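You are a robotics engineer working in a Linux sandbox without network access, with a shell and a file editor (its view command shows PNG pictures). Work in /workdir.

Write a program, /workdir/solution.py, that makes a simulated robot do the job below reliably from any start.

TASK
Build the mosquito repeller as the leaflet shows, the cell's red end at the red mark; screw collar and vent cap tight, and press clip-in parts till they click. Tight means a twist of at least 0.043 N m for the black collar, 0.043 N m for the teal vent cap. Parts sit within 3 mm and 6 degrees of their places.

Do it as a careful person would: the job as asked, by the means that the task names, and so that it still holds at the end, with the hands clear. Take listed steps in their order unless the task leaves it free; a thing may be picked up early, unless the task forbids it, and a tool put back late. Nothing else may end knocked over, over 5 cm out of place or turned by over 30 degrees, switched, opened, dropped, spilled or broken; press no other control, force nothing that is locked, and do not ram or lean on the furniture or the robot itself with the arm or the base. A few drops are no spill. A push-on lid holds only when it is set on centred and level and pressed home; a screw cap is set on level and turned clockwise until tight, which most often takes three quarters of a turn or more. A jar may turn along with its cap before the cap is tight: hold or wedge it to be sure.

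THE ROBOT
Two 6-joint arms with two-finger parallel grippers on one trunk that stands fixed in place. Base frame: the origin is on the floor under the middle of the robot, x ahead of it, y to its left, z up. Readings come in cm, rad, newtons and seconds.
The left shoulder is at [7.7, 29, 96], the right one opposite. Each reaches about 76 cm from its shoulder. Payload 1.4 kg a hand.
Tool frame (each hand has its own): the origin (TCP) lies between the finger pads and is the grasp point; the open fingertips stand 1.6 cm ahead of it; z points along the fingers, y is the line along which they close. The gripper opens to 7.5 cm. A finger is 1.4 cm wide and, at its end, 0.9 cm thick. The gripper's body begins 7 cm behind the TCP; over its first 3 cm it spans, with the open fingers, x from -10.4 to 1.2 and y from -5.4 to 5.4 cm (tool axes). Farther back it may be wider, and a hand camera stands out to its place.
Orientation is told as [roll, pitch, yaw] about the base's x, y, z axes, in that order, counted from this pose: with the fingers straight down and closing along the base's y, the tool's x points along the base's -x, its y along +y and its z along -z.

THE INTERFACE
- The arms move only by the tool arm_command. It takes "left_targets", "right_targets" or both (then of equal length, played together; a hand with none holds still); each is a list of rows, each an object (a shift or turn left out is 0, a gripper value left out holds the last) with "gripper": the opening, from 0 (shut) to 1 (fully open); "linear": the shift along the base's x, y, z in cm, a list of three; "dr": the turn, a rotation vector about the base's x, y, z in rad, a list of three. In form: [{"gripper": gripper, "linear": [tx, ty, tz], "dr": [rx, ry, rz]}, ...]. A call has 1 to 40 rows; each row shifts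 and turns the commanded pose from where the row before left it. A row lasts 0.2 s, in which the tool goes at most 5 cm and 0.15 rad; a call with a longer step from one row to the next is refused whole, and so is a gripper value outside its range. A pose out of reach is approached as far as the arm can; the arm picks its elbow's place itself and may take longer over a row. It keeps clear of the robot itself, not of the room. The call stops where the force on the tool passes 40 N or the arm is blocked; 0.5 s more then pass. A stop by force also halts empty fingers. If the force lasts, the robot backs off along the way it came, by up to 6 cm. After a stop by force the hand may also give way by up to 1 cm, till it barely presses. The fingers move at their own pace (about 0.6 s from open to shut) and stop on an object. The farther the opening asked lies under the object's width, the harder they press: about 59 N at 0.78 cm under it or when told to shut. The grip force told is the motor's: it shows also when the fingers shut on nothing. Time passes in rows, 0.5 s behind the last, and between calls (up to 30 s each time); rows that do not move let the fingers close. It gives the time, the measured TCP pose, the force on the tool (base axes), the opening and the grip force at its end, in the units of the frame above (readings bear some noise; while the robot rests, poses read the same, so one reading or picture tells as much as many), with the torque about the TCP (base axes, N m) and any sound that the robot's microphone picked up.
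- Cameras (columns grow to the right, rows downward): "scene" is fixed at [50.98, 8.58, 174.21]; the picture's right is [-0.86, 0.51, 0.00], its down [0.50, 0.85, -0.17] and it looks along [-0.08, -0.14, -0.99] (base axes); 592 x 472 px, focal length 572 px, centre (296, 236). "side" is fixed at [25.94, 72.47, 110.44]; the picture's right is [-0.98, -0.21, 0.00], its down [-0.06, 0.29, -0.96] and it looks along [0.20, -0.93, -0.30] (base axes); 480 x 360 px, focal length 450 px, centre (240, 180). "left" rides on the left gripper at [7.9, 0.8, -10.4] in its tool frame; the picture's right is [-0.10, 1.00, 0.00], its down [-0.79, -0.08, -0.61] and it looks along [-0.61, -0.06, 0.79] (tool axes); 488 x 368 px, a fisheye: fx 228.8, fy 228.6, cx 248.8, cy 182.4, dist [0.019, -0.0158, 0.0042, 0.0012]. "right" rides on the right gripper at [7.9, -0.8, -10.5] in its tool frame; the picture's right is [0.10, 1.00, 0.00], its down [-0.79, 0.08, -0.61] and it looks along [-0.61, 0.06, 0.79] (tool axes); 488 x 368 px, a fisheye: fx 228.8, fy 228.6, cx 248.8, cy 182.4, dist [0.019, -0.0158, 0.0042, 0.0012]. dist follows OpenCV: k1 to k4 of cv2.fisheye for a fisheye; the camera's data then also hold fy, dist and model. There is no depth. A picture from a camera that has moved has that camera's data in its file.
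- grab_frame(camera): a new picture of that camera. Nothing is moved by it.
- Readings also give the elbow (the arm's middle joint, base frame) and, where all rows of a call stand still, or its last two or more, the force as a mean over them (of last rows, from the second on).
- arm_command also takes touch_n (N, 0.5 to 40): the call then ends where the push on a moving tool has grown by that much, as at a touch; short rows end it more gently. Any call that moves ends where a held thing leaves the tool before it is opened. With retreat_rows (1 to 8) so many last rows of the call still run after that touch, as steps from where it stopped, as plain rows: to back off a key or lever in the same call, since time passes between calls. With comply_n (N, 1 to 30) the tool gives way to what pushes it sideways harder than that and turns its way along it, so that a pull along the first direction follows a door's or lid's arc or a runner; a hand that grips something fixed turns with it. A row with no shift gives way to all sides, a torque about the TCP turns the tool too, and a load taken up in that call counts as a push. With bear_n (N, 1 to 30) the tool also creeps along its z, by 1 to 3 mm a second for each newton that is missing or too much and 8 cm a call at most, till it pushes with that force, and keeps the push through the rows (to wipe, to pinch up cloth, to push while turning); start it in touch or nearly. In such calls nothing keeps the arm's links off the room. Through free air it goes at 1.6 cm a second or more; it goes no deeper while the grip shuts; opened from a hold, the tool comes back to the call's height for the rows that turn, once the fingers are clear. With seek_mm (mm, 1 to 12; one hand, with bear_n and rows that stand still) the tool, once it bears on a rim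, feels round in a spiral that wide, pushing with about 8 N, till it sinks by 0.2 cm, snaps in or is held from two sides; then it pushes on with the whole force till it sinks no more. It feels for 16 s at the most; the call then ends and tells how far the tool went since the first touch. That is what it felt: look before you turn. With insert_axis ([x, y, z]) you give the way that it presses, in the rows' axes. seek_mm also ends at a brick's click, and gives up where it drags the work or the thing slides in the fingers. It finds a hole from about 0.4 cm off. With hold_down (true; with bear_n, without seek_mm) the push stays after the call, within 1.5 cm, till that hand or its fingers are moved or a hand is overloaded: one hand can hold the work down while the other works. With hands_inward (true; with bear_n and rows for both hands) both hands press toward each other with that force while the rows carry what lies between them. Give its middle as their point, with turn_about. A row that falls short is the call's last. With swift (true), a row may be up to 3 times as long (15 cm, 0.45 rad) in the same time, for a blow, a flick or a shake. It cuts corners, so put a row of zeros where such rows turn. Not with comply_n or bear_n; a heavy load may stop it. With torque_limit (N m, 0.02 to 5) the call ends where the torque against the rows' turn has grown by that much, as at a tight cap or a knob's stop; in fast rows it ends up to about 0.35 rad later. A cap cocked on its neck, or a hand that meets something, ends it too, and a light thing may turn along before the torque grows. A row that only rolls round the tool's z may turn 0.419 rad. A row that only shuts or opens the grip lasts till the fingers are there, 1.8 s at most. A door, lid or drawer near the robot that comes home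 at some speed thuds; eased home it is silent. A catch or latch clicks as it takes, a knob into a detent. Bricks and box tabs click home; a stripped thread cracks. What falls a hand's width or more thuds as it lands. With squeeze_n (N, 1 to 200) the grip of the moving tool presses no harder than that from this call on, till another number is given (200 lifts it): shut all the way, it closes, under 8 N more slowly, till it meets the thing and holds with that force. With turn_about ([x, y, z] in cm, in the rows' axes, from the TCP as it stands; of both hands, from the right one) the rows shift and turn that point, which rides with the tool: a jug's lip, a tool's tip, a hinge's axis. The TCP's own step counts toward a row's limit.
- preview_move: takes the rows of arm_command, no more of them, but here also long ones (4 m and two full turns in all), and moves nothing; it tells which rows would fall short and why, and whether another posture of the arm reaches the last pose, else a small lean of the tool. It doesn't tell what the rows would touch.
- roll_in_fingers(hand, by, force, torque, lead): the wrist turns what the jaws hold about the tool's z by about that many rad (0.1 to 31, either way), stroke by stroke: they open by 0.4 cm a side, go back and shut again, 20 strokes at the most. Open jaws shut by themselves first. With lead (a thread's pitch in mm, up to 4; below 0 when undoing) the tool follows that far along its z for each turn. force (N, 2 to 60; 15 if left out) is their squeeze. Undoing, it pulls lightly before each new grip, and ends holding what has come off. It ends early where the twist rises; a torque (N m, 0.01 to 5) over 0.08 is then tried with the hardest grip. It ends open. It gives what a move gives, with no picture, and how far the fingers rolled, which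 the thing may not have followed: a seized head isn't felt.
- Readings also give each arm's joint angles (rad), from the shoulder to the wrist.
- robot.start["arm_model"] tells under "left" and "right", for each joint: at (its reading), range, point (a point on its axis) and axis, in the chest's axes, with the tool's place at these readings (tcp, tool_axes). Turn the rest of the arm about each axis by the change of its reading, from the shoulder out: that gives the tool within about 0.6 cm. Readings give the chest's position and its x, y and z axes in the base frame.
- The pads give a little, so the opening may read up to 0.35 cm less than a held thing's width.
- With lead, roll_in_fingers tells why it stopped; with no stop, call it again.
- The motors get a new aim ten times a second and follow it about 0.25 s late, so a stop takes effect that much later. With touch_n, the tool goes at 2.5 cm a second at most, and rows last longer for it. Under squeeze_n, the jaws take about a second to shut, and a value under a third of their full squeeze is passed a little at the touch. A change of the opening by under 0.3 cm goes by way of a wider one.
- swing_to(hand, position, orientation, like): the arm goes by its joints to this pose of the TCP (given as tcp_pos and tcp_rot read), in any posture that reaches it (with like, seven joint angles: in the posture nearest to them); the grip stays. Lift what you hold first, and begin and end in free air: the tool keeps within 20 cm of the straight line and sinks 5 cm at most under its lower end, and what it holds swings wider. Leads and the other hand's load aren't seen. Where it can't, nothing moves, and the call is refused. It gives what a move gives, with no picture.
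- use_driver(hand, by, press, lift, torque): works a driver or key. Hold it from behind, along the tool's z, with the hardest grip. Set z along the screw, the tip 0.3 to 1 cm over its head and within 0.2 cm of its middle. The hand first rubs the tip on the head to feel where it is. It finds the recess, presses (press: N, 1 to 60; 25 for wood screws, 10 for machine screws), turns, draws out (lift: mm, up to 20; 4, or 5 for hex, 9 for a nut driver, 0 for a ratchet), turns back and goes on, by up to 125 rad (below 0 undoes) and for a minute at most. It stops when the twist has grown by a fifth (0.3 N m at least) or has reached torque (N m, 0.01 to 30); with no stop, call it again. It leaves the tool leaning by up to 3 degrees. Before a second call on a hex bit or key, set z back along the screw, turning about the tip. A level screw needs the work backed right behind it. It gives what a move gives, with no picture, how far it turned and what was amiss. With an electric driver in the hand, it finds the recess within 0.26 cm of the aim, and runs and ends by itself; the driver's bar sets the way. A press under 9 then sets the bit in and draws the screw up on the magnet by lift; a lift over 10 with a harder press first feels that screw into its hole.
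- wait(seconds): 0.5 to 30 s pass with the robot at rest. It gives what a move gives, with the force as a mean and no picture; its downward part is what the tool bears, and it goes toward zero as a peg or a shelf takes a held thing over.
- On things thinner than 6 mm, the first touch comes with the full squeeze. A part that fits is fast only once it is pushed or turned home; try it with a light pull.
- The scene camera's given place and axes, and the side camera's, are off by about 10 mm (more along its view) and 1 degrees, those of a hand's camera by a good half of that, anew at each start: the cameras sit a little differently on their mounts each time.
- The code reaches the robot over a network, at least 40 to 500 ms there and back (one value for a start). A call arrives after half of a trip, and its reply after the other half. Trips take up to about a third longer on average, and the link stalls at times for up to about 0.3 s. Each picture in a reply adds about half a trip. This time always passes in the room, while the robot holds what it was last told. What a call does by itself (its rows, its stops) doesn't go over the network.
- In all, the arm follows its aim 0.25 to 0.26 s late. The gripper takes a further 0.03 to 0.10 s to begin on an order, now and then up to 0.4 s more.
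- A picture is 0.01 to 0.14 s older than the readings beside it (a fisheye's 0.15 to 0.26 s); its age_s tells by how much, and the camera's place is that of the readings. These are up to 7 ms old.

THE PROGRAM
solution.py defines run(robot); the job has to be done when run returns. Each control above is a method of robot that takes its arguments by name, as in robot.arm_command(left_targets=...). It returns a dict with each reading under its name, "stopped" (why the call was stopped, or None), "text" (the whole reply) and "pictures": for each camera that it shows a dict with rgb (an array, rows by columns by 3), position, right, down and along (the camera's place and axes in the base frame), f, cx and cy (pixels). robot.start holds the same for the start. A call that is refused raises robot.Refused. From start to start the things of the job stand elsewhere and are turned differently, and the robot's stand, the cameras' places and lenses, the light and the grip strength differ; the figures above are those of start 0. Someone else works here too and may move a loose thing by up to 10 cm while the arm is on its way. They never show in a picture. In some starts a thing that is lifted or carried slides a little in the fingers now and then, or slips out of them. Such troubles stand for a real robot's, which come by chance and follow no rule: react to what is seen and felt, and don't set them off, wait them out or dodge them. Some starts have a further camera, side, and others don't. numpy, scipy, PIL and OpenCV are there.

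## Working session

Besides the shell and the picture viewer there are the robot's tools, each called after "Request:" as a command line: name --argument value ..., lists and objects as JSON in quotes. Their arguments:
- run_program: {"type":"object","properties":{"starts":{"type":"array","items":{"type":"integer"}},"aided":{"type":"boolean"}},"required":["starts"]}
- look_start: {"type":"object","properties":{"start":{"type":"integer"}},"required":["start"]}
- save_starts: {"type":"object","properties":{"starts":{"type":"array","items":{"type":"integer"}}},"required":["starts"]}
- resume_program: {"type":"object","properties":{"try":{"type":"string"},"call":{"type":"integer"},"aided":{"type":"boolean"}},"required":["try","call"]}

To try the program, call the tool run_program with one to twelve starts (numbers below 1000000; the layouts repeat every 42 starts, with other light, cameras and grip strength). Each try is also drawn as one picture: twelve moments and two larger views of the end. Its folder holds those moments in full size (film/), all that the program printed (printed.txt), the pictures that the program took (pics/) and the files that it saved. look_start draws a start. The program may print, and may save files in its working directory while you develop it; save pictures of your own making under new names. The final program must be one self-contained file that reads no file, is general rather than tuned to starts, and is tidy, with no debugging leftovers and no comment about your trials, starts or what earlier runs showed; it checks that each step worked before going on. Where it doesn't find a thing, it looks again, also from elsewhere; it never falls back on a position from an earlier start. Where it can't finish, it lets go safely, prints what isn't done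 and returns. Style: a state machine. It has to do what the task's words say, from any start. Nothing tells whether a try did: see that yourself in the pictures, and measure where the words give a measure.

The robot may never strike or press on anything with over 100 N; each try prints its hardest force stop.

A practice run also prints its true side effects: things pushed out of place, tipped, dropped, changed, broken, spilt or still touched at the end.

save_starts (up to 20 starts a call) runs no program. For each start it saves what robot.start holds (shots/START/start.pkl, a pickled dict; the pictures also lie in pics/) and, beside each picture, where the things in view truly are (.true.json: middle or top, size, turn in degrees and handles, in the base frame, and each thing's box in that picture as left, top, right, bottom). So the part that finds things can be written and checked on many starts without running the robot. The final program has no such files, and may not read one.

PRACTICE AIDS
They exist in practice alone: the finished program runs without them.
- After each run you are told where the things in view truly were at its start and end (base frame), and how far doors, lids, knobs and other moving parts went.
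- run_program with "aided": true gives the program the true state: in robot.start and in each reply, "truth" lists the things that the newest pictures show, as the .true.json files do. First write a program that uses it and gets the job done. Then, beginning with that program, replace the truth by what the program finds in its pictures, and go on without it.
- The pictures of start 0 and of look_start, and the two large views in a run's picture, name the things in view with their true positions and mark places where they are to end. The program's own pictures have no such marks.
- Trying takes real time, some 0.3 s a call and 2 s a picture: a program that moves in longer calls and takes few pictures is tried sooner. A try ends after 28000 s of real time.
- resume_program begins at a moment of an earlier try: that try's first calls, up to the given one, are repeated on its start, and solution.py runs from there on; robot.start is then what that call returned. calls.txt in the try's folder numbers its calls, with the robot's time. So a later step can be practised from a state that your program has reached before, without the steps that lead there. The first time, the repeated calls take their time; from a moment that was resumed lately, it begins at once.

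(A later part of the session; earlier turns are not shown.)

```bash
cd /workdir; cat src/k_job.py
```

```text
# ---------------------------------------------------------------- the job

MOST_TROUBLES, MOST_GRIPS = 8, 12       # for each part
SQUEEZE = 40
TIGHT = 0.043                           # N m
SLIPPING_TWIST = 3.7 * TIGHT            # the fingers slip on a screwed part at about this twist
FINGER_FRICTION = 0.73
SINK_PER_RAD = 0.05


class Job:
    """The state machine. Each state is a method that returns the next state."""

    def __init__(self, robot):
        self.bench, self.refusal = Bench(robot), robot.Refused
        self.todo, self.leg, self.foot_slides = list(STEPS), None, 0
        self.begin_part()

    def begin_part(self):
        self.troubles, self.grips, self.shunned = 0, 0, []
        self.turn, self.ledges, self.pecks = 0, [], 0
        self.engaged = self.tight = False

    def run(self):
        state = self.survey
        while state:
            state = self.step(state)

    def step(self, state):
        try:
            return state()
        except (Trouble, self.refusal, np.linalg.LinAlgError) as trouble:
            print(trouble)
            self.troubles += 1
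            if state == self.finish:
                return None
            return self.recover if self.troubles < MOST_TROUBLES + 4 else self.finish

    @property
    def name(self):
        return self.todo[0]

    @property
    def part(self):
        return PARTS[self.name]

    @property
    def hand(self):
        return self.leg.hand

    @property
    def holding(self):
        return bool(self.leg and self.hand.held)

    @property
    def tip(self):
        """The point of the held part that has to find its way in (tool frame)."""
        return self.hand.held.middle if self.name == "cell" else self.hand.held.T[:3, 3]

    @property
    def clicked(self):
        heard = self.hand.heard
        return max(heard.rfind("snap"), heard.rfind("click")) > heard.rfind("pop")

    @property
    def seat(self):
        return seat_poses(self.name, self.bench.things[self.part.carrier])[self.turn]

    def over_seat(self, height):
        """The tool pose that holds the part this far above its seat."""
        return shifted(self.seat, height * EZ) @ inverse(self.hand.held.T)

    def offset(self):
        return apply(self.hand.tool, self.tip) - apply(self.over_seat(0), self.tip)

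    def widest_opening(self, T, relief):
        openings = np.minimum(self.leg.width + np.array([2.4, 1.6, 1.1, 0.7, 0.5]), Arm.OPEN)
        return next((opening for opening in openings if relief.close_room(T, self.leg.width, opening + 0.3) > 0), openings[-1])

    def goal_costs(self, goals, relief):
        """How badly each of some poses suits the part as it is held."""
        tools = goals @ inverse(self.hand.held.T)
        joints, reach = self.hand.cal.solve(tools)
        reach = np.minimum(reach, self.hand.cal.solve(shifted(tools, 3 * EZ))[1])
        room = relief.close_room(tools, self.leg.width, self.leg.width + 1.0)
        cost = 10 * np.maximum(0.3 - reach, 0) + 100 * (reach < 0.02) + 5 * np.maximum(0.2 - room, 0)
        return cost + 4 * tools[:, 2, 1] ** 2 + 2 * (1 + tools[:, 2, 2]) + 0.3 * np.abs(joints[:, 5])

    def hover(self, T, opening=None, name=None):
        """Goes above a tool pose and makes sure that everything around it is still in its place."""
        relief = self.bench.relief()
        self.bench.use(self.hand)
        self.hand.travel(self.hand.clear_above(T, relief, opening or self.hand.width), relief, opening)
        self.bench.check_around(self.bench.look(self.hand, name), T[:3, 3], name)

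    def withdraw(self, hand):
        hand.slide(hand.clear_above(hand.tool, self.bench.relief(), hand.width))

    def close_on(self, name):
        """Takes the leg's grip on a part and returns the part's pose in the tool frame."""
        bench, hand, leg, thing = self.bench, self.hand, self.leg, self.bench.things[name]
        planned = squared_up(name, thing.T)

        def grasp(back=0.0):
            T = aligned(name, thing.T, planned) @ leg.grip
            return shifted(T, back * unit(EZ - T[2, 1] * T[:3, 1]))

        self.hover(grasp(2), self.widest_opening(grasp(), bench.relief(*{name} - {"foot"})), name)
        self.shunned.append((hand, grasp()))
        if abs(grasp()[2, 1]) > 0.1:
            hand.slide(grasp(2))
        hand.slide(grasp(0.5))
        bench.look(hand, name)
        hand.settle(grasp(), FINGERTIP * EZ, within=0.08, height=0.08, tilt=0.02)
        before = inverse(hand.tool) @ thing.T
        hand.grip(0, squeeze_n=SQUEEZE)
        if not (0.5 * leg.width if leg.goals is None else leg.width - 0.37) < hand.width < leg.width + 0.2:
            raise Trouble(f"the fingers missed the {PARTS[name].title}")
        self.shunned.pop()
        return before

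    # States: finding and picking up.

    def survey(self):
        self.bench.survey()
        return self.locate

    def locate(self):
        bench = self.bench
        if self.troubles >= MOST_TROUBLES or self.grips > MOST_GRIPS:
            return self.put_aside if self.holding else self.finish
        bench.find_lost(0.3 * self.troubles, needed=("foot", self.name))
        for name in ("foot", self.name):
            if name in bench.lost:
                raise Trouble(f"the {PARTS[name].title} is nowhere to be seen")
        if self.holding:
            return self.approach if self.leg.final else self.put_aside
        if "refill" in self.todo and self.foot_slides < 3:
            self.leg = better_place(bench)
            if self.leg:
                return self.slide_foot
        bench.inspect(self.name, bench.things[self.name].middle, 2, 19, 0.3 * self.troubles)
        if self.name in bench.lost:
            raise Trouble(f"the {self.part.title} is not where it was")
        return self.plan

    def slide_foot(self):
        bench, hand, foot = self.bench, self.hand, self.bench.things["foot"]
        self.foot_slides += 1
        shift = self.leg.goals[:3, 3] - foot.T[:3, 3]
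        held = self.close_on("foot")
        hand.slide(shifted(hand.tool, shift), 0.6, free=False)
        hand.relax()
        foot.T = shifted(foot.T, (hand.tool @ held - foot.T)[:3, 3] * [1, 1, 0])
        foot.cov = RESTING
        hand.open_to(hand.opening)
        self.withdraw(hand)
        bench.inspect("foot", foot.middle, 2, 25)
        return self.locate

    def plan(self):
        self.grips += 1
        name, bench, shunned = self.name, self.bench, self.shunned
        self.leg = (Planner(name, bench).first_leg(shunned) or Planner(name, bench, bold=True).first_leg(shunned)
                    or freeing_leg(name, bench, shunned))
        if not self.leg:
            raise Trouble(f"no grip takes the {self.part.title} to its place")
        return self.pick

    def pick(self):
        hand, leg = self.hand, self.leg
        before = self.close_on(self.name)
        hand.take(self.name, before if leg.goals is None else gripped(self.name, before))
        del self.bench.things[self.name]
        hand.slide(shifted(hand.tool, 2 * EZ), 0.6)
        if leg.goals is None:
            return self.put_aside
        return self.approach if leg.final else self.set_down

    def put_aside(self):
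        """Picks free spots for the held part, so that it can be gripped anew. A freed part keeps its attitude."""
        planner, T = Planner(self.name, self.bench), self.hand.tool @ self.hand.held.T
        stops = planner.stops([T[:3, :3]] if self.leg.goals is None else planner.steady_rests(), T[:3, 3])[0]
        stops = stops[norm(stops[:, :2, 3] - T[:2, 3], axis=1) > 3]
        if not len(stops):
            raise Trouble(f"there is no free spot for the {self.part.title}")
        self.leg.goals, self.leg.final = (stops[:, None] @ planner.turns()).reshape(-1, 4, 4), False
        return self.set_down

    def set_down(self):
        bench, hand, relief, shape = self.bench, self.hand, self.bench.relief(), SHAPES[self.name]
        goals, closing = self.leg.goals, hand.held.T[1, :3]
        middles, levels = goals[:, :3] @ [*shape.middle, 1], (goals[:, 2, :3] @ shape.corners.T).min(1) + goals[:, 2, 3]
        tilted = np.array([laid(shape, goals[:, :3, :3] @ rotation(slack * closing), middles, levels) for slack in (0, -SLACK, SLACK)])
        costs = np.array([self.goal_costs(poses, relief) + 0.7 * (k > 0) for k, poses in enumerate(tilted)])
        slack, k = np.unravel_index(costs.argmin(), costs.shape)
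        self.hover(tilted[slack, k] @ inverse(hand.held.T))
        tool = tilted[slack, k] @ inverse(hand.held.T)
        hand.slide(shifted(tool, 0.4 * EZ))
        hand.settle(shifted(tool, 0.15 * EZ), FINGERTIP * EZ, within=0.3, height=0.08, tilt=0.02, tries=3)
        hand.dip(0.35, FINGERTIP * EZ)
        hand.relax()
        drift = (apply(hand.tool, hand.held.middle) - middles[k]) * [1, 1, 0]
        bench.place(Thing(self.name, shifted(goals[k], drift), RESTING, level=True))
        hand.open_to(self.widest_opening(hand.tool, relief))
        self.withdraw(hand)
        return self.locate

    # States: fitting.

    def approach(self):
        seats = seat_poses(self.name, self.bench.things[self.part.carrier])
        self.turn = self.goal_costs(shifted(seats, self.part.spare * EZ), self.bench.relief()).argmin()
        self.hover(self.over_seat(0), name=self.part.carrier)
        self.ledges, self.pecks, self.hand.heard = list(self.part.ledges), 0, ""
        return self.align

    def align(self):
        bench, hand, ledge = self.bench, self.hand, self.ledges[0]
        if self.offset()[2] > ledge + 0.8:
            hand.slide(self.over_seat(ledge + 0.4), 0.6)
        aside = 0.03 * np.sqrt(max(self.pecks - 1, 0)) * about(2, 2.4 * self.pecks)[:, 0]
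        for _ in range(3):
            bench.look(hand, self.part.carrier)
            if hand.settle(shifted(self.over_seat(ledge), aside), self.tip, within=0.035, height=0.07, above=0.15) < 0.12:
                break
        return self.insert

    def insert(self):
        """Dips the part past the next rim. Where it catches, the height of the touch tells how it is really held."""
        bench, hand, part, ledge = self.bench, self.hand, self.part, self.ledges[0]
        self.engaged = part.fixing == SCREW and len(self.ledges) == 1
        hand.dip(part.throat + 0.3, self.tip)
        if not self.clicked:
            hand.push(4, self.tip)
        hand.relax()
        if not self.clicked:
            bench.look(hand, part.carrier)
        if self.engaged:
            return self.screw
        height, inside = self.offset()[2], ledge - part.throat
        if not self.clicked and height > inside:
            hand.correct_depth(np.clip(height, inside + 0.27, ledge - 0.03) - height)
            self.pecks += 1
            if self.pecks % 2 == 0:
                hand.seek(8)
        height = self.offset()[2]
        if self.clicked and height < 0.5:
            return self.release
        if height < inside:
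            self.ledges = [lower for lower in self.ledges[1:] if lower < height + 0.1]
            return self.align if self.ledges else self.sink
        if self.pecks > 5:
            self.leg.final = self.name == "wick" and self.troubles % 3 < 2
            raise Trouble(f"the {part.title} does not find its way in")
        hand.nudge(np.eye(6)[1] * (ledge + 0.2 - height) / hand.slopes(self.tip)[2, 1], free=False)
        return self.align

    def sink(self):
        hand, self.engaged = self.hand, True
        if self.part.fixing == SCREW:
            return self.screw
        if self.offset()[2] > self.part.spare + 0.4:
            hand.slide(self.over_seat(self.part.spare + 0.2), 0.4, free=False)
        hand.push(4, self.tip)
        return self.press if self.part.fixing == CLIP else self.release

    def press(self):
        for force in (8, 14, 20, 27):
            if not self.clicked:
                self.hand.push(force, self.tip)
        return self.release

    def turned(self, angle, height):
        """The tool pose after a clockwise turn about the seat's axis."""
        R, axis = about(2, -angle), self.seat[:3, 3]
        return pose(R, axis - R @ axis) @ self.over_seat(height)

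    def stroke_ends(self):
        """How far the hand can turn back and on about the seat's axis."""
        angles = np.arange(-40, 41) / 10
        tools = self.turned(angles, 0.1)
        room = self.bench.relief().close_room(tools, self.leg.width, self.leg.width + 1.0, tight=True)
        blocked = angles[(self.hand.cal.solve(tools)[1] < 0.07) | (room < min(room[40], 0) - 0.1)]
        first, last = blocked[blocked < 0].max(initial=-4) + 0.1, blocked[blocked > 0].min(initial=4) - 0.1
        if last - first < 0.4:
            raise Trouble(f"there is no room to turn the {self.part.title}")
        return first, last

    def screw(self):
        """Turns the part stroke by stroke, with a grip so light that the fingers slip once it is well past tight."""
        hand, width = self.hand, self.leg.width

        def arc(start, end, height, **options):
            angles = np.linspace(start, end, int(abs(end - start) / 0.12) + 2)[1:]
            heights = np.maximum(height - SINK_PER_RAD * np.maximum(angles - start, 0), 0)
            hand.follow([hand.cal.joints_for(self.turned(*at)) for at in zip(angles, heights)], **options)

        first, last = self.stroke_ends()
        angle, height, total = 0.0, np.clip(self.offset()[2] - 0.15, 0, self.part.ledges[-1]), 0.0
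        idle, strained, shut = [], 0.0, False
        while strained < (1.5 if self.clicked else 4) and total < 25:
            if last - angle < 0.35:
                hand.relax()
                hand.grip(width + 0.9)
                arc(angle, first, height)
                hand.settle(self.turned(first, height), hand.held.middle, within=0.08, tries=2)
                angle, shut = first, False
            if not shut:
                hand.grip(0, squeeze_n=100 * SLIPPING_TWIST / (FINGER_FRICTION * width))
                shut = True
                if abs(hand.width - width) > 0.3:
                    raise Trouble(f"the {self.part.title} is not between the fingers")
            step = (last - angle) / np.ceil((last - angle) / 1.2)
            arc(angle, angle + step, height, free=False, ease=False)
            angle, height, total = angle + step, max(height - SINK_PER_RAD * step, 0), total + step
            if hand.twist > np.median([hand.IDLE_TWIST, *idle]) + 1.3 * TIGHT:
                strained += step
            else:
                strained = max(strained - 0.5 * step, 0.0)
                idle += [hand.twist] * (not self.clicked)
        self.tight = total < 25
        return self.release

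    def release(self):
        bench, hand = self.bench, self.hand
        hand.relax()
        carrier, self.engaged = bench.things[self.part.carrier], False
        base, opening = carrier.base or carrier, self.widest_opening(hand.tool, bench.relief())
        bench.place(Thing(self.name, inverse(base.T) @ self.seat, base=base))
        hand.open_to(opening)
        self.withdraw(hand)
        return self.check

    def check(self):
        """A part is home if it clicked, or if it needs no click and is seen in its place."""
        bench, part = self.bench, self.part
        seen, error = bench.measure(self.name, bench.look(self.hand, self.name))
        in_place = seen.rating > FOUND and error < 0.3
        if {LOOSE: in_place, CLIP: self.clicked, SCREW: self.tight and (self.clicked or in_place)}[part.fixing]:
            self.todo.pop(0)
            self.begin_part()
            return self.locate if self.todo else self.finish
        print(f"the {part.title} is not home yet")
        self.troubles += 1
        if self.troubles >= MOST_TROUBLES:
            return self.finish
        if part.fixing == SCREW and error < 1.5:
            return self.grip_again
        bench.place(seen)
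        if seen.rating > FOUND:
            return self.plan
        bench.lose(self.name)
        return self.locate

    def grip_again(self):
        """Goes back to a part that sits on its thread, where it must not be lifted."""
        hand, heard = self.hand, self.hand.heard
        hand.take(self.name, hand.taken)
        hand.heard, self.engaged = heard, True
        hand.travel(self.over_seat(0.3), self.bench.relief())
        del self.bench.things[self.name]
        return self.screw

    # States: when something went wrong, and at the end.

    def recover(self):
        for hand in self.bench.hands:
            if hand.held and hand.emptied and not self.engaged:
                self.bench.lost[self.name], hand.held = apply(hand.tool, hand.held.middle), None
            if hand.held and (self.engaged or self.leg.final and self.clicked and self.offset()[2] < 0.5):
                return self.release
            if not hand.held and hand.width < hand.opening - 0.3:
                hand.open_to(hand.opening)
            self.withdraw(hand)
        fitted = self.bench.things.get(self.name)
        return self.check if fitted and fitted.base else self.locate

    def finish(self):
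        if self.todo:
            print("Not done:", ", ".join(PARTS[name].title for name in self.todo))
        relief = self.bench.relief()
        if self.holding:
            hand = self.hand
            hand.slide(shifted(hand.tool, -max(relief.wide_room(hand.tool, hand.width, hand.load_points) - 0.2, 0) * EZ))
            hand.open_to(self.leg.width + 1)
        for hand in self.bench.hands:
            hand.park(relief)


def run(robot):
    Job(robot).run()
```

```bash
cd /workdir; cat src/a_geometry.py src/b_arm.py
```

```text
"""Builds the mosquito repeller.

Lengths are in cm and angles in rad; a pose is a 4 x 4 matrix in the base frame.
The hand cameras locate themselves and the parts by fitting edge models, a planner picks
grips (standing parts up or passing them between the hands where needed), and a state
machine takes the parts through the leaflet's steps, checking each before the next.
"""
from copy import copy
from dataclasses import dataclass, field
from itertools import product

import cv2
import numpy as np
from scipy.spatial.transform import Rotation

cv2.setNumThreads(1)

# ---------------------------------------------------------------- geometry

EX, EY, EZ = np.eye(3)
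DOWN = np.diag([-1.0, 1.0, -1.0])
TABLE = 75.0
QUARTER = np.pi / 2
norm = np.linalg.norm


def dot(a, b):
    return a[..., 0] * b[..., 0] + a[..., 1] * b[..., 1] + a[..., 2] * b[..., 2]


def unit(v):
    v = np.asarray(v, float)
    return v / (np.sqrt(np.einsum("...i,...i", v, v))[..., None] + 1e-12)


def cross(a, b):
    return np.stack([a[..., i] * b[..., j] - a[..., j] * b[..., i] for i, j in ((1, 2), (2, 0), (0, 1))], -1)


def rotation(vector):
    return cv2.Rodrigues(np.asarray(vector, float))[0]


def rotation_vector(R):
    return Rotation.from_matrix(R).as_rotvec()


def about(axis, angle):
    """Rotation matrices about a coordinate axis (0, 1, 2), for any array of angles."""
    angle = np.asarray(angle, float)
    i, j = (axis + 1) % 3, (axis + 2) % 3
    R = np.zeros(angle.shape + (3, 3))
    R[..., axis, axis] = 1
    R[..., i, i] = R[..., j, j] = np.cos(angle)
    R[..., j, i] = np.sin(angle)
    R[..., i, j] = -np.sin(angle)
    return R


def pose(R=np.eye(3), t=(0, 0, 0)):
    R, t = np.asarray(R, float), np.asarray(t, float)
    T = np.zeros(np.broadcast_shapes(R.shape[:-2], t.shape[:-1]) + (4, 4))
    T[..., :3, :3], T[..., :3, 3], T[..., 3, 3] = R, t, 1
    return T


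def inverse(T):
    R = np.swapaxes(T[..., :3, :3], -1, -2)
    return pose(R, -(R @ T[..., :3, 3:])[..., 0])


def apply(T, X):
    return np.asarray(X, float) @ T[:3, :3].T + T[:3, 3]


def shifted(T, d):
    T = T.copy()
    T[..., :3, 3] += d
    return T


def nudged(T, d):
    """T shifted by d[:3] and turned about its own origin by d[3:]."""
    return pose(rotation(d[3:]) @ T[:3, :3], T[:3, 3] + d[:3])


def gap(A, B):
    """The nudge that takes B to A."""
    return np.r_[A[:3, 3] - B[:3, 3], rotation_vector(A[:3, :3] @ B[:3, :3].T)]


def turn_onto(a, b):
    """The shortest rotation that takes direction a to direction b."""
    axis = cross(a, b)
    if norm(axis) < 1e-6:
        axis = cross(a, EX if abs(a[0]) < 0.9 else EY) * 1e-6
    return rotation(unit(axis * 1e6) * np.arctan2(norm(cross(a, b)), a @ b))


def angle_between(a, b):
    return np.arccos(np.clip(dot(a, b), -1, 1))


def wrap(angle, period=2 * np.pi):
    return (angle + period / 2) % period - period / 2


def lever(offset):
    """Turns a nudge about one point into the same motion about a point offset from it."""
    L = np.eye(6)
    L[:3, 3:] = cross(np.eye(3), np.asarray(offset, float)).T
    return L


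def spread(*sigmas):
    return np.diag(np.square(sigmas).astype(float))


class Trouble(Exception):
    """A step did not work out; the state machine decides what to try next."""


# ---------------------------------------------------------------- the arms

class Chain:
    """Closed-form kinematics. Joints: azimuth, shoulder, elbow, wrist pitch, wrist lean, roll."""

    REAL = [0, 1, 3, 4, 5, 6]
    ZERO = np.array([0, 0, 1, 1, 1, 0]) * np.pi / 2
    LEAST_ELBOW = -1.05

    def __init__(self, model, chest):
        point = np.array(model["point"])[self.REAL] + chest
        axis = np.array(model["axis"])[self.REAL]
        mirror = np.sign(axis[0, 2])
        self.sign = np.array([mirror, 1, 1, 1, -mirror, -mirror])
        u = self.joints(model["at"])
        self.low, self.high = np.sort(self.joints(np.array(model["range"]).T), axis=0)
        self.low[2] = max(self.low[2], self.LEAST_ELBOW)
        self.base = point[0] * [1, 1, 0]
        wrist = point[5] + axis[5] * ((point[4] - point[5]) @ axis[5])
        links = np.diff([self.base, point[1], point[2], point[3], wrist], axis=0) @ about(2, u[0])
        pitches = np.r_[0, np.cumsum(u[1:4])]
        self.links = np.array([about(1, -a) @ v * [1, 0, 1] for a, v in zip(pitches, links)])
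        self.hand = np.array(model["tool_axes"]) @ (model["tcp"] + chest - wrist) * [1, 0, 1]

    def joints(self, reading):
        return (np.asarray(reading)[..., self.REAL] - self.ZERO) * self.sign

    def frames(self, u):
        yaw = about(2, u[..., 0])
        pitches = np.cumsum(u[..., 1:4], -1)
        turns = [yaw] + [yaw @ about(1, pitches[..., k]) for k in range(3)]
        points = [self.base + 0 * yaw[..., 0]]
        for R, link in zip(turns, self.links):
            points.append(points[-1] + R @ link)
        R = turns[3] @ about(0, u[..., 4]) @ about(2, u[..., 5]) @ DOWN
        axes = [yaw[..., 2]] + [yaw[..., 1]] * 3 + [turns[3][..., 0], -R[..., 2]]
        return pose(R, points[-1] + R @ self.hand), points + points[-1:], axes

    def forward(self, u):
        return self.frames(np.asarray(u))[0]

    def jacobian(self, u, at=None):
        T, points, axes = self.frames(u)
        axes = np.array(axes)
        at = T[:3, 3] if at is None else at
        return np.vstack([cross(axes, at - np.array(points)).T, axes.T])

    def solve(self, T):
        """Joints for tool poses, and how far they stay inside their limits (negative: no)."""
        R = T[..., :3, :3]
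        wrist = T[..., :3, 3] - R @ self.hand - self.base
        yaw = np.arctan2(wrist[..., 1], wrist[..., 0])
        M = about(2, -yaw) @ R @ DOWN
        lean = -np.arcsin(np.clip(M[..., 1, 2], -1, 1))
        pitch = np.arctan2(M[..., 0, 2], M[..., 2, 2])
        roll = np.arctan2(M[..., 1, 0], M[..., 1, 1])
        last = about(1, pitch) @ self.links[3] + self.links[0]
        r = np.hypot(wrist[..., 0], wrist[..., 1]) - last[..., 0]
        z = wrist[..., 2] - last[..., 2]
        d, (a, b) = np.hypot(r, z), norm(self.links[1:3], axis=1)
        bends = np.arctan2(self.links[1:3, 0], self.links[1:3, 2])
        inner = lambda a, b: np.arccos(np.clip((a * a + d * d - b * b) / (2 * a * d), -1, 1))
        upper = np.arctan2(r, z) - inner(a, b) - bends[0]
        fore = np.arctan2(r, z) + inner(b, a) - bends[1]
        u = np.stack([yaw, upper, fore - upper, pitch - fore, lean, roll], -1)
        return u, np.minimum(u - self.low, self.high - u).min(-1)


class Calibration:
    """Kalman filter on how the true arm differs from its readings.

    State: joint offsets, play, sag under weight, a shift of the base, and a local
    remainder that is forgotten as the arm moves on.
    """

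    PLAY = np.array([0.003, 0.001, 0.001, 0.002, 0.003, 0.0045])
    LOCAL = np.array([0.003, 0.003, 0.004, 0.005, 0.004, 0.005])

    def __init__(self, chain):
        self.chain = chain
        self.x = np.r_[np.zeros(6), self.PLAY, np.zeros(12)]
        self.P = spread(*[0.03] * 6, *[0.0012] * 6, *[0.015] * 3, 2.5, 2.5, 0.5, *self.LOCAL)
        self.side = np.zeros(6)

    def follow(self, step):
        self.side = np.clip(self.side + step / (self.PLAY + 0.001), -1, 1)
        keep = np.exp(-np.abs(step[:5]).sum() / 0.8 - abs(step[5]) / 2)
        scale = np.r_[np.ones(18), [keep] * 6]
        self.x *= scale
        self.P *= np.outer(scale, scale)
        self.P[18:, 18:] += spread(*self.LOCAL) * (1 - keep ** 2) + 0.0002 ** 2 * np.eye(6)

    def terms(self, u, side=None):
        """The matrix that takes the state to joint errors."""
        T, points, axes = self.chain.frames(u)
        sag = np.zeros((6, 3))
        weight = 0.7 * points[4] + 0.3 * T[:3, 3]
        for k in range(3):
            sag[k + 1, k] = cross(weight - points[k + 1], -EZ) @ axes[k + 1] / 30
        side = self.side if side is None else side
        return np.hstack([np.eye(6), -np.diag(side), sag, np.zeros((6, 3)), np.eye(6)])

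    def true_pose(self, u, side=None):
        return shifted(self.chain.forward(u + self.terms(u, side) @ self.x), self.x[15:18])

    def sensitivity(self, u, at):
        F = self.chain.jacobian(u, at) @ self.terms(u)
        F[:3, 15:18] = np.eye(3)
        return F

    def joints_for(self, T, side=None):
        """The readings at which the tool truly has pose T."""
        u, _ = self.chain.solve(shifted(T, -self.x[15:18]))
        return u - self.terms(u - self.terms(u, side) @ self.x, side) @ self.x

    def solve(self, T):
        """Approximate readings and margins to the limits for many true poses."""
        u, _ = self.chain.solve(shifted(T, -self.x[15:18]))
        u = u - self.x[:6]
        return u, np.minimum(u - self.chain.low, self.chain.high - u).min(-1)

    def learn(self, F, prior, change, posterior):
        gain = self.P @ F.T @ np.linalg.inv(prior)
        self.x += gain @ change
        self.P -= gain @ (prior - posterior) @ gain.T


class Arm:
    """Moves one arm in joint space, leading each joint by its friction."""

    OPEN = 7.5
    LEVER = np.array([40, 35, 35, 24, 17, 6.0])
    FRICTION = np.array([[-5, -24, -14, -11, -10, -10], [5, 19, 11, 10, 10, 10]]) / 1000
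    PULSES = (0.5, 1, 0.4, 1, 0.4, 1, 0.3, 0)
    IDLE_TWIST = 0.07       # what friction shows as while the hand turns freely (N m)
    STIFFNESS = np.array([80, 80, 80, 10, 10, 10.0])

    def __init__(self, robot, name):
        self.robot, self.name = robot, name
        self.chain = Chain(robot.start["arm_model"][name], np.array(robot.start["chest position"]))
        self.cal = Calibration(self.chain)
        self.friction = self.FRICTION.copy()
        self.u, self.heard = None, ""
        self.read(robot.start)
        self.aim = self.u.copy()
        self.commanded = self.chain.forward(self.aim)

    def read(self, reply):
        self.reading = list(reply[self.name + "_joint angles"])
        u = self.chain.joints(self.reading)
        told = pose(Rotation.from_euler("xyz", reply[self.name + "_tcp_rot"]).as_matrix() @ DOWN, reply[self.name + "_tcp_pos"])
        weights = np.repeat([0.08, 1.3], 3)
        J = weights[:, None] * self.chain.jacobian(u)
        self.observe(u + np.linalg.solve(J.T @ J + np.eye(6), J.T @ (weights * gap(told, self.chain.forward(u)))))
        self.width = reply[self.name + "_gripper_width"]
        self.twist = reply[self.name + "_ft_torque"][2]
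        self.heard += " ".join(line for line in reply["text"].splitlines() if line.startswith("heard"))

    def observe(self, u):
        if self.u is not None:
            self.cal.follow(u - self.u)
        self.u = u

    @property
    def tool(self):
        return self.cal.true_pose(self.u)

    def send(self, aims, opening=None, **options):
        """Runs one row for each joint aim, adding rows wherever a step would be too long."""
        rows, last = [], self.commanded
        for aim in aims:
            aim = np.clip(aim, self.chain.low - [0, 0, 0.2, 0, 0, 0] + 0.005, self.chain.high - 0.005)
            d = gap(self.chain.forward(aim), last)
            n = int(max(norm(d[:3]) / 4.9, norm(d[3:]) / 0.147)) + 1
            rows += [d / n] * n
            last, self.aim = nudged(last, d), aim
        while rows:
            batch, rows = rows[:40], rows[40:]
            targets = [{"linear": d[:3].tolist(), "dr": d[3:].tolist()} for d in batch]
            if opening is not None:
                targets[0]["gripper"] = float(np.clip(opening / self.OPEN, 0, 1))
            reply = self.robot.arm_command(**{self.name + "_targets": targets}, **options)
            self.read(reply)
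            if reply["stopped"] or "out of reach" in reply["text"]:
                self.resync()
                raise Trouble(f"the {self.name} arm did not get through: {reply['stopped'] or 'out of reach'}")
        self.commanded = last

    def resync(self):
        """Stops and the robot's own routines shift the commanded pose; this sets it to where the arm stands."""
        self.aim = self.u.copy()
        self.commanded = T = self.chain.forward(self.aim)
        try:
            self.read(self.robot.swing_to(hand=self.name, position=T[:3, 3].tolist(), like=self.reading,
                                          orientation=Rotation.from_matrix(T[:3, :3] @ DOWN).as_euler("xyz").tolist()))
        except self.robot.Refused:
            pass

    def lead(self, heading):
        """How far the aim must be from a joint for it to slide (heading 1 or -1) or to rest (0)."""
        return self.friction.mean(0) + heading * np.ptp(self.friction, axis=0) / 2

    def heading(self, step):
        return np.sign(step) * (np.abs(step) * self.LEVER > 0.012)

    def adapt(self, goal, heading, gain):
        """A joint that fell short or went too far gets more or less lead the next time."""
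        change = gain * np.clip(goal - self.u, -0.006, 0.006)
        self.friction += change * np.array([heading < 0, heading > 0])
        self.friction = np.clip(self.friction, *np.sort([0.35 * self.FRICTION, 1.9 * self.FRICTION], axis=0))

    def follow(self, path, opening=None, free=True, ease=True):
        """Passes through joint waypoints, one to a row; at the last it eases off or keeps up its pull."""
        headings = self.heading(np.diff([self.u, *path], axis=0))
        aims = [u + self.lead(heading) for u, heading in zip(path, headings)]
        moved = np.abs(path[-1] - self.u) > 0.01
        self.send([*aims, aims[-1], *[aims[-1], path[-1] + self.lead(0.3 * headings[-1])] * ease], opening)
        self.adapt(path[-1], headings[-1] * moved, 0.3 * free)

    def nudge(self, step, free=True):
        """A small step. Short pulses beyond the friction move a joint more evenly than a steady pull."""
        heading = self.heading(step)
        goal = self.u + step * np.abs(heading)
        self.send([goal + self.lead(share * heading) + 0.002 * share * heading for share in self.PULSES])
        self.adapt(goal, heading, 0.4 * free)

    def with_play(self, step):
        """The step in the readings that gives this true step."""
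        side = np.clip(self.cal.side + step / (self.cal.PLAY + 0.001), -1, 1)
        return step + 0.7 * (side - self.cal.side) * self.cal.x[6:12]

    def slopes(self, point):
        """How a point of the tool moves, and the tool turns, with each joint."""
        return self.chain.jacobian(self.u, apply(self.chain.forward(self.u), point))

    def settle(self, T, point=(0, 0, 0), within=0.05, height=0.1, tilt=0.012, tries=6, above=None):
        """Servoes the tool to pose T, judged at a point of the tool. The wrist does the last bit.

        With `above`, the tool stays that much higher, at the place from which a dip leads to T.
        Returns how far the point had to go.
        """
        start = apply(self.tool, point)
        for _ in range(tries):
            J = self.slopes(point)
            miss = np.r_[apply(T, point) - apply(self.tool, point), gap(T, self.tool)[3:]]
            aside = np.eye(6)[:2]
            if above is not None:
                aside[:, 2] = -J[:2, 1] / J[2, 1]
                miss[:3] += above * J[:3, 1] / J[2, 1]
            if norm(aside @ miss) < within and abs(miss[2]) < height and norm(miss[3:]) < tilt:
                break
            step = np.r_[0, 0, 0, np.linalg.solve(aside @ J[:, 3:5], aside @ miss), 0]
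            left = miss - J @ step
            by_wrist = abs(left[2]) < height and norm(left[3:]) < tilt
            self.nudge(self.with_play(step if by_wrist else np.linalg.solve(J, miss)))
        return norm(apply(self.tool, point) - start)

    def dip(self, depth, point):
        """Sinks by the shoulder alone: on a slant, but along a line that friction can't bend."""
        step = -depth / self.slopes(point)[2, 1] * np.eye(6)[1]
        self.send([self.u + share * step + self.lead(self.heading(step)) for share in (0.25, 0.5, 0.75, 1, 1)])

    def push(self, force, point):
        """Bears down with a point of the tool (N)."""
        J = self.slopes(point)
        load = J[2] * -force / 100 / self.STIFFNESS
        lead = self.lead(self.heading(np.linalg.solve(J, -np.eye(6)[2])) * [0, 1, 1, 0, 0, 0])
        held = self.aim - self.u
        self.send([self.u + held + share * (lead + load - held) for share in (0.25, 0.5, 0.75, 1, 1, 1)])

    def relax(self):
        self.send([self.u + self.lead(0)] * 2)

    def routine(self, control, **arguments):
        """Runs one of the robot's own routines and takes the arm back afterwards."""
        reply = control(**arguments)
        self.read(reply)
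        self.resync()
        return reply

    def seek(self, force):
        self.routine(self.robot.arm_command, **{self.name + "_targets": [{}, {}]},
                     bear_n=force, seek_mm=6, insert_axis=[0, 0, -1])

    def grip(self, opening, **options):
        self.send([self.aim], opening, **options)
```

```bash
cd /workdir; cat src/e_room.py src/f_hand.py src/g_parts.py
```

```text
# ---------------------------------------------------------------- room for the hands

def finger_side(z):
    """A finger's least x and its thickness, at z in the tool frame."""
    return (np.interp(z, [-5.2, -4.6, -3.7, -2.5, 0.1, 1.6], [-10, -8, -6, -4.5, -1.8, -0.6]),
            np.interp(z, [-7, -4.9, -1.2, 1.6], [2.6, 2.2, 0.9, 0.9]))


def hand_points(least, most):
    """Points that the fingers' ends sweep between two openings, and points on the rest of the hand (tool frame)."""
    def level(z, xs, ys):
        back, thick = finger_side(z)
        return product(np.linspace(back, 0.6, xs), np.outer([-1, 1], np.linspace(least / 2, most / 2 + thick, ys)).flat, [z])

    ends = [point for z, xs in ((1.6, 3), (0.8, 3), (-0.4, 3), (-1.6, 4), (-2.7, 5)) for point in level(z, xs, 3)]
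    rest = [*(point for z in (-3.7, -4.5, -5.2) for point in level(z, 4, 2)),
            *product(np.linspace(-10.4, 1.2, 6), np.linspace(-5.4, 5.4, 6), [-7]),
            *product([-10.4, 1.2], np.linspace(-5.4, 5.4, 5), [-10]),
            *[(x, y, z) for x, z in ((3, -10.6), (5.5, -10.6), (8, -10.2), (10.3, -10.6)) for y in (-2, 0, 2)],
            *product([-9, 0], [-4, 0, 4], [-13, -16, -19, -22, -25])]
    return np.array(ends), np.array(rest)


class Relief:
    """Height maps of the table and what stands on it, grown by a fine and a coarse margin."""

    CELL, ORIGIN, SIZE = 0.125, np.array([5.0, -70.0]), (640, 1120)

    def __init__(self, things, blanket=0.0):
        top = np.full(self.SIZE, TABLE + blanket, np.float32)
        x, y = (self.ORIGIN[k] + self.CELL * np.arange(self.SIZE[k]) for k in range(2))
        for thing in things:
            if thing.name == "pad":
                ahead, aside = x - thing.middle[0], y - thing.middle[1]
                leaflet = np.outer(np.clip((ahead - 12) * 1.45, 0, 28), np.abs(aside - 9.5) < 22.5)
                top = np.maximum(top, (TABLE + leaflet).astype(np.float32))
            for hull in thing.shape.hulls if thing.name != "leaflet" else ():
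                X = apply(thing.T, hull)
                outline = cv2.convexHull(((X[:, :2] - self.ORIGIN) / self.CELL * 16).astype(np.int32)[:, ::-1])
                inside = cv2.fillConvexPoly(np.zeros(self.SIZE, np.uint8), outline, 1, shift=4) > 0
                top[inside] = np.maximum(top[inside], X[:, 2].max())
        self.exact = top
        self.fine, self.coarse = (cv2.dilate(top, cv2.getStructuringElement(cv2.MORPH_ELLIPSE, (n, n))) for n in (5, 19))

    def height(self, X, top):
        i = np.clip(np.rint((X[..., :2] - self.ORIGIN) / self.CELL).astype(int), 0, np.array(self.SIZE) - 1)
        return top[i[..., 0], i[..., 1]]

    def above(self, T, points, top):
        X = points @ np.swapaxes(T[..., :3, :3], -1, -2) + T[..., None, :3, 3]
        return (X[..., 2] - self.height(X, top)).min(-1)

    def close_room(self, T, least, most, tight=False):
        """Room under the fingers at work; the hand's body must keep a wider berth."""
        fingers, body = hand_points(least, most)
        return np.minimum(self.above(T, fingers, self.exact if tight else self.fine), self.above(T, body, self.coarse) - 0.3)

    def wide_room(self, T, opening, load=()):
        """Room under the hand and its load when under way."""
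        return self.above(T, np.vstack([*hand_points(opening, opening), np.reshape(load, (-1, 3))]), self.coarse)


# ---------------------------------------------------------------- a hand with its camera

FINGER_OUTLINE = np.array([(-5.638, 0.261, -4.361), (-1.791, 0.013, 0.064), (-0.542, 0.036, 1.6), (0.547, 0.036, 1.6),
                           (0.547, 0.312, 1.6), (0.634, 0.744, -1.195), (0.749, 2.163, -4.886), (0.769, 2.31, -5.54)])
FINGER_OUTWARD = [-EY, -EY, EZ - EY, EZ, EY, EY, EY]
BODY_ROW = 262
ROUGH, FINE = (12, 9, 7, 5, 4, 3, 2, 2), (6, 4, 3, 2, 2)


def finger_outlines(opening):
    return [((FINGER_OUTLINE + [0, opening / 2, 0]) * [1, side, 1], np.array([1, side, 1])) for side in (-1, 1)]


def pad_evidence(view, cameras, margin):
    """How well the pad's rim, bluer inside than out, fits these camera poses (in the pad's frame)."""
    blue = np.log((view.image[..., 2] + 5) / (view.image[..., 0] + 5))
    rim = np.array([(s, t)[::k] for s in (-1, 1) for t in np.linspace(-0.92, 0.92, 12) for k in (-1, 1)])
    outward = np.trunc(rim)
    facing = ((cameras[:, None, :2, 3] - rim * PAD_HALF) * outward).sum(2) > 0
    uv = []
    for d, z in ((-margin, PAD_TOP), (margin, np.where(facing, 0, PAD_TOP)[..., None])):
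        X = np.c_[rim * PAD_HALF + d * outward, [0] * len(rim)] + z * EZ
        uv.append(view.pixels((X - cameras[:, None, :3, 3]) @ cameras[:, :3, :3]))
    contrast = np.clip(view.sample(uv[0], blue) - view.sample(uv[1], blue) - 0.3, -0.3, 0.6)
    return (contrast * view.shows(uv[0]) * view.shows(uv[1])).sum(1)


def likely_cameras(view, pad):
    """Camera poses from which the pad looks as it does, by a search that narrows step by step."""
    rng, root = np.random.default_rng(0), np.linalg.cholesky(view.cov)
    best = np.zeros((1, 6))
    for scale, margin in ((1.3, 1.6), (0.6, 1.1), (0.35, 0.7), (0.2, 0.45), (0.1, 0.3), (0.05, 0.25)):
        tries = np.vstack([best, best[rng.integers(len(best), size=2000)] + scale * rng.normal(size=(2000, 6))])
        d = tries @ root.T
        cameras = pose(Rotation.from_rotvec(d[:, 3:]).as_matrix() @ view.T[:3, :3], view.eye + d[:, :3])
        order = np.argsort(0.05 * (tries ** 2).sum(1) - pad_evidence(view, inverse(pad.T) @ cameras, margin))
        best = tries[order[:30]]
    return cameras[order[:30:6]]


def table_grid(low, high, step):
    x, y = np.meshgrid(*(np.arange(a, b + 1e-6, step) for a, b in zip(low, high)), indexing="ij")
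    return np.stack([x, y, TABLE + 0 * x], -1)


class Hand(Arm):
    """An arm that knows where its camera is and finds its way over the table."""

    def __init__(self, robot, name):
        super().__init__(robot, name)
        self.held, self.taken, self.span, self.opening = None, None, 0.0, self.OPEN
        self.white, self.whites = np.ones(3), []
        picture = robot.start["pictures"][name]
        self.mount = inverse(self.chain.forward(self.u)) @ View(picture).T
        self.fit_mount(picture)

    def fit_mount(self, picture):
        """Finds the camera's true place on the hand from the outline of the fingers."""
        shape = Shape(BLACK, 0.25)
        for outline, mirror in finger_outlines(self.width):
            for a, b, outward in zip(outline, outline[1:], FINGER_OUTWARD):
                facing = unit(self.mount[:3, 3] - a)
                shape.line(a, b, facing, facing, outward * mirror, DARK)
        fingers, told, best = Thing("fingers", np.eye(4), shape=shape), View(picture, self.mount), 0
        told.free[BODY_ROW:] = 0
        for shift in product((-0.7, 0, 0.7), repeat=3):
            view = told.moved(shifted(told.T, shift))
            view.cov = spread(*[0.6] * 3, *[0.005] * 3)
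            matched = adjust([view], [fingers], [view], [], ROUGH)["fingers"][0]
            if matched > best:
                best, self.mount = matched, view.T

    def view_of(self, picture):
        view = View(picture, self.mount)
        for outline, _ in finger_outlines(self.width):
            polygon = np.rint(view.project(outline)).astype(np.int32)
            polygon = np.vstack([polygon, [(polygon[-1, 0], 368), (polygon[0, 0], 368)]])
            cv2.polylines(cv2.fillPoly(view.free, [polygon], 0), [polygon], True, 0, 5)
        view.free[BODY_ROW:, 60:-60] = 0
        view.T, view.white = self.tool @ self.mount, self.white
        view.sensitivity = self.cal.sensitivity(self.u, view.eye - self.cal.x[15:18])
        view.cov = view.sensitivity @ self.cal.P @ view.sensitivity.T + spread(*[0.01] * 3, *[0.0005] * 3)
        return view

    def snap(self):
        """A view taken with the arm at rest."""
        self.read(self.robot.wait(seconds=0.5))
        return self.view_of(self.robot.grab_frame(camera=self.name)["pictures"][self.name])

    def locate(self, view, landmarks, scene):
        """Fits the view to the pad and other landmarks; False if they don't look as expected."""
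        expected = view.T

        def fit(start):
            trial = view.moved(expected)
            return *sum(adjust([trial], landmarks, [trial], scene, FINE, [start]).values()), trial

        searched = nudged(expected, -best_nudge(view, landmarks, scene, view.eye, view.cov + spread(*[0.15] * 3, 0, 0, 0)))
        fits = [fit(expected), fit(searched)]
        if all(matched < 0.45 * seen for matched, seen, _ in fits) or np.trace(view.cov[3:, 3:]) > 0.02 ** 2:
            fits += map(fit, likely_cameras(view, landmarks[0]))
        matched, seen, best = max(fits, key=lambda f: f[0] - 0.3 * f[1])
        change = gap(best.T, expected)
        if matched < max(12, 0.35 * seen) or change @ np.linalg.solve(view.cov, change) > 60:
            return False
        view.T = best.T
        return True

    def take(self, name, T):
        """Notes a part between the fingers, at pose T in the tool frame."""
        self.held, self.taken, self.span, self.heard = Thing(name, T), T, self.width, ""

    @property
    def emptied(self):
        return self.width < 0.75 * self.span - 0.1

    def check_grip(self, view):
        """Fits the held part to a view, in the tool frame. A small part's size is a poor cue to its distance."""
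        if self.emptied:
            raise Trouble(f"the {PARTS[self.held.name].title} has slipped out of the fingers")
        held, own = self.held, view.moved(self.mount)
        ray = unit(apply(self.taken, held.shape.middle) - own.eye)
        cov = spread(0.01, 0.04, 0.01, 0.002, 0.002 * held.shape.radius, 0.002)
        for direction, sigma in ((cross(ray, EY), 0.1), (ray, min(0.12, 0.01 * held.shape.radius ** 2))):
            cov[:3, :3] += sigma ** 2 * np.outer(direction, direction)

        def fit(start):
            pivot = lever(start[:3, 3] - EZ)
            trial = Thing(held.name, start, pivot @ cov @ pivot.T)
            adjust([own], [trial], [trial], [], FINE)
            trial.rating = rating(trial, [own], [])
            return trial

        self.held = fit(self.taken)
        if self.held.rating < 0.7:
            slid = fit(self.slid_pose(own))
            if slid.rating > max(self.held.rating + 0.2, 0.4):
                self.held, self.taken = slid, slid.T

    def slid_pose(self, own):
        """The held part's pose if it has slid down between the fingers, or swung in them."""
        down = unit(-self.tool[2, :3] * [1, 0, 1])

        def poses(p):
            swing = about(1, p[:, 2])
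            return pose(swing, EZ - swing @ EZ + np.outer(p[:, 0], down) + np.outer(p[:, 1], cross(down, EY))) @ self.taken

        search = Search(self.held.name, [own], [])
        sigma = np.array([0.25 * self.held.shape.radius, 0.04, 0.15])
        return search.climb(poses, np.zeros(3), sigma, [(300, 1), (150, 1), (80, 1), (50, 1)])[1]

    def correct_depth(self, rise):
        """Moves the held part along the camera's line of sight, so that it stands this much higher."""
        ray = self.held.middle - self.mount[:3, 3]
        self.taken = self.held.T = pose(self.taken[:3, :3], self.held.T[:3, 3] + ray * rise / (self.tool[2, :3] @ ray))

    @property
    def load_points(self):
        if not self.held:
            return ()
        shape = self.held.shape
        return apply(self.held.T, np.vstack([shape.corners, shape.skin[::1 + len(shape.skin) // 150, :3]]))

    def line_to(self, T, start=None, step=1.5):
        """Joint waypoints along a straight line."""
        start = self.tool if start is None else start
        d = gap(T, start)
        n = int(max(norm(d[:3]) / step, norm(d[3:]) / 0.08)) + 1
        return [self.cal.joints_for(nudged(start, d * k / n)) for k in range(1, n + 1)]

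    def clear_above(self, T, relief, opening):
        """The lowest pose straight above T from which the hand can travel."""
        poses = shifted(np.tile(T, (29, 1, 1)), np.outer(np.arange(29) / 2, EZ))
        poses = poses[:max(1, np.argmin(np.r_[self.cal.solve(poses)[1] > 0.01, False]))]
        return poses[np.argmax(np.r_[relief.wide_room(poses[:-1], opening, self.load_points) > 1.2, True])]

    def slide(self, T, step=1.0, **options):
        self.follow(self.line_to(T, step=step), **options)

    def travel(self, T, relief, opening=None):
        """Goes up, over everything on the way, and straight down to T."""
        opening = self.opening if opening is None else opening
        widest = self.width if self.held else max(opening, self.width)
        leave, arrive = self.clear_above(self.tool, relief, self.width), self.clear_above(T, relief, widest)
        a, b = self.cal.joints_for(leave), self.cal.joints_for(arrive)
        least = min(1.0, *relief.wide_room(np.array([leave, arrive]), widest, self.load_points)) - 0.3
        s, ways = np.linspace(0, 1, 61)[:, None], []
        for lift in np.arange(0, 0.7, 0.06):
            arch = np.minimum(1, 4 * np.minimum(s, 1 - s)) * lift * np.array([0, -1, 0, 0.5, 0, 0])
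            path = np.clip(a + (b - a) * np.clip(s * 1.4 - 0.2, 0, 1) + arch, self.chain.low, self.chain.high)
            tools = shifted(self.chain.forward(path + self.cal.x[:6]), self.cal.x[15:18])
            ways.append((relief.wide_room(tools, widest, self.load_points).min(), path))
            if ways[-1][0] > least:
                break
        room, path = max(ways, key=lambda way: way[0])
        if room < min(least, 0) - 0.5:
            raise Trouble(f"there is no free way for the {self.name} hand")
        length = np.r_[0, np.cumsum(np.abs(np.diff(path, axis=0) / [0.08, 0.08, 0.1, 0.1, 0.1, 0.13]).max(1) + 1e-6)]
        marks = length[-1] * (1 - (1 - np.linspace(0, 1, int(1.3 * length[-1]) + 2)[1:]) ** 1.3)
        path = np.array([np.interp(marks, length, column) for column in path.T]).T
        if norm(gap(leave, self.tool)) > 0.1:
            self.slide(leave, 1.5)
        self.opening = opening
        descent = self.line_to(T, arrive, 1.0) if norm(gap(T, arrive)) > 0.1 else []
        self.follow([*path, *[b] * bool(descent), *descent], None if self.held else opening)

    def vantage(self, point, distance, relief, bearing=0.0, slant=0.45):
        """A tool pose from which the camera sees the point well, from about this side."""
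        away = point - self.chain.base
        bearings, slants, distances = (g.ravel() for g in np.meshgrid(
            np.arange(-1.6, 1.61, 0.2), np.arange(0.15, 1.2, 0.1), distance * np.array([1, 1.15, 1.35, 1.6, 2])))
        turn = about(2, np.arctan2(away[1], away[0]) + bearings)
        ahead = np.arctan2(-self.mount[0, 2], self.mount[2, 2])
        R = turn @ about(1, ahead - slants - 0.3) @ DOWN
        eye = point - distances[:, None] * (turn @ about(1, -slants) @ -EZ)
        T = pose(R, eye - R @ self.mount[:3, 3])
        cost = np.abs(bearings - bearing) + 2 * np.abs(slants - slant) + 3 * (distances / distance - 1)
        sight = point + (eye - point)[:, None] * np.linspace(0.2, 1, 12)[:, None]
        cost += 5 * (relief.height(sight, relief.exact) > sight[..., 2]).any(1)
        cost += 100 * ((self.cal.solve(T)[1] < 0.06) | (relief.wide_room(T, self.OPEN, self.load_points) < 1.3))
        return T[cost.argmin()], cost.min()

    def park(self, relief):
        u = np.array([0.55 * np.sign(self.chain.base[1]), 0.15, 0.15, -0.3, 0, 0])
        if np.abs(u - self.u).max() > 0.1:
            self.travel(self.cal.true_pose(u), relief)

    def open_to(self, opening):
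        self.held, self.opening = None, min(opening, self.OPEN)
        self.grip(self.opening)


# ---------------------------------------------------------------- the parts

UPRIGHT, LYING, INVERTED = about(1, [0, QUARTER, np.pi])
ROUND_RESTS = (UPRIGHT, LYING, INVERTED)
PLUG_RESTS = (*ROUND_RESTS, about(1, 1.16))
BOX_RESTS = (UPRIGHT, about(0, QUARTER), about(0, -QUARTER), LYING, about(1, -QUARTER), INVERTED)
LOOSE, CLIP, SCREW = range(3)


@dataclass
class Part:
    title: str
    rests: tuple                # the attitudes in which it can lie on a flat surface, the usual one first
    turns: int = 0              # in how many turns about its z it fits; 0 for any
    hollow: tuple = None        # the middle of its hollow in the pad, and how deep it sits there
    widths: tuple = ()          # between the fingers, closing along its y and its x; one if it is round
    band: tuple = ()            # where along its z it can be gripped: from, best, to
    carrier: str = None         # the part that it is fitted to
    seat: np.ndarray = None     # its pose in the carrier's frame when it is home
    ledges: tuple = ()          # the heights above home at which it can catch on a rim, the highest first
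    throat: float = 0.3         # how far below such a rim it must get to be surely in
    spare: float = 0.0          # how far above home the fingers may have to let go
    fixing: int = LOOSE


PARTS = {
    "foot": Part("heater foot", (UPRIGHT,), turns=1),
    "shell": Part("heater shell", BOX_RESTS, turns=1, widths=(5.0, 5.6), band=(1.0, 4.8, 6.7),
                  carrier="foot", seat=pose(t=(SOCKET_X, 0, FOOT_TOP)), ledges=(2.1, 0.78), fixing=CLIP),
    "cap": Part("vent cap", ROUND_RESTS, widths=(4.88,), band=(0.1, 1.2, 2.3),
                carrier="shell", seat=pose(t=(0, 0, 6.83)), ledges=(0.57,), fixing=SCREW),
    "cover": Part("cell cover", (UPRIGHT, *about(1, [0.4, -0.4]), *BOX_RESTS[1:]), turns=2, hollow=(-5.5, -11, 0.55),
                  widths=(np.inf, 2.7), band=(0.55, 1.25, 1.9),
                  carrier="foot", seat=pose(t=(BAY_X, 0, FOOT_TOP - 0.55)), ledges=(0.55,), fixing=CLIP),
    "refill": Part("refill", BOX_RESTS, turns=1, widths=(3.0, 3.6), band=(0.5, 2.8, 3.9),
                   carrier="foot", seat=pose(t=(SOCKET_X, 0, 2.0)), ledges=(1.2,)),
    "cell": Part("heater cell", (LYING, UPRIGHT, INVERTED), hollow=(6, -11, 0.2), widths=(1.8,), band=(0, 3.2, 6.4),
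                 carrier="foot", seat=pose(about(0, -QUARTER), (BAY_X, -3.2, 2.4)), ledges=(0.9,), spare=0.4),
    "ring": Part("heating ring", (UPRIGHT, about(0, 0.3), LYING, INVERTED), turns=2, hollow=(0, 1.8, 0.42),
                 widths=(2.84,), band=(0.45, 1.6, 2.2),
                 carrier="shell", seat=pose(t=(0, 0, 6.41)), ledges=(1.66, 0.42), fixing=CLIP),
    "collar": Part("collar", ROUND_RESTS, widths=(2.58,), band=(0.1, 1.2, 2.15),
                   carrier="refill", seat=pose(t=(0, 0, 4.28)), ledges=(1.92, 1.12), fixing=SCREW),
    "button": Part("button cap", PLUG_RESTS, hollow=(-7.5, 1.8, 0.6), widths=(1.72,), band=(0.62, 1.1, 1.6),
                   carrier="foot", seat=pose(t=(LAMP_X, -2, FOOT_TOP - 0.62)), ledges=(0.62,), fixing=CLIP),
    "lens": Part("lamp lens", PLUG_RESTS, hollow=(-7.5, -4.5, 0.6), widths=(1.22,), band=(0.62, 1.1, 1.6),
                 carrier="foot", seat=pose(t=(LAMP_X, 2, FOOT_TOP - 0.62)), ledges=(0.62,), fixing=CLIP),
    "holder": Part("wick holder", PLUG_RESTS, hollow=(-7.5, 9.8, 0.6), widths=(1.66,), band=(0.6, 1.0, 1.4),
                   carrier="refill", seat=pose(t=(0, 0, 4.8)), ledges=(0.6,), fixing=CLIP),
    "wick": Part("wick", (UPRIGHT, LYING), hollow=(7.2, -4.5, 1.2), widths=(0.7,), band=(0, 7.4, 8.5),
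                 carrier="refill", seat=pose(t=(0, 0, 0.4)), ledges=(6.1,), throat=0.6),
}
STEPS = ("cell", "cover", "lens", "button", "refill", "holder", "collar", "wick", "shell", "ring", "cap")
HOLLOWS = np.array([np.add(PARTS[name].hollow[:2], offset) for name, offsets in (
    ("cover", np.outer([-3.9, 3.9], EY[:2])), ("cell", np.outer([-2.7, -1, 1, 2.7], EX[:2])), ("ring", np.outer([-1, 1], EY[:2])),
    ("button", [0]), ("lens", [0]), ("holder", [0]), ("wick", [0])) for offset in offsets])
```

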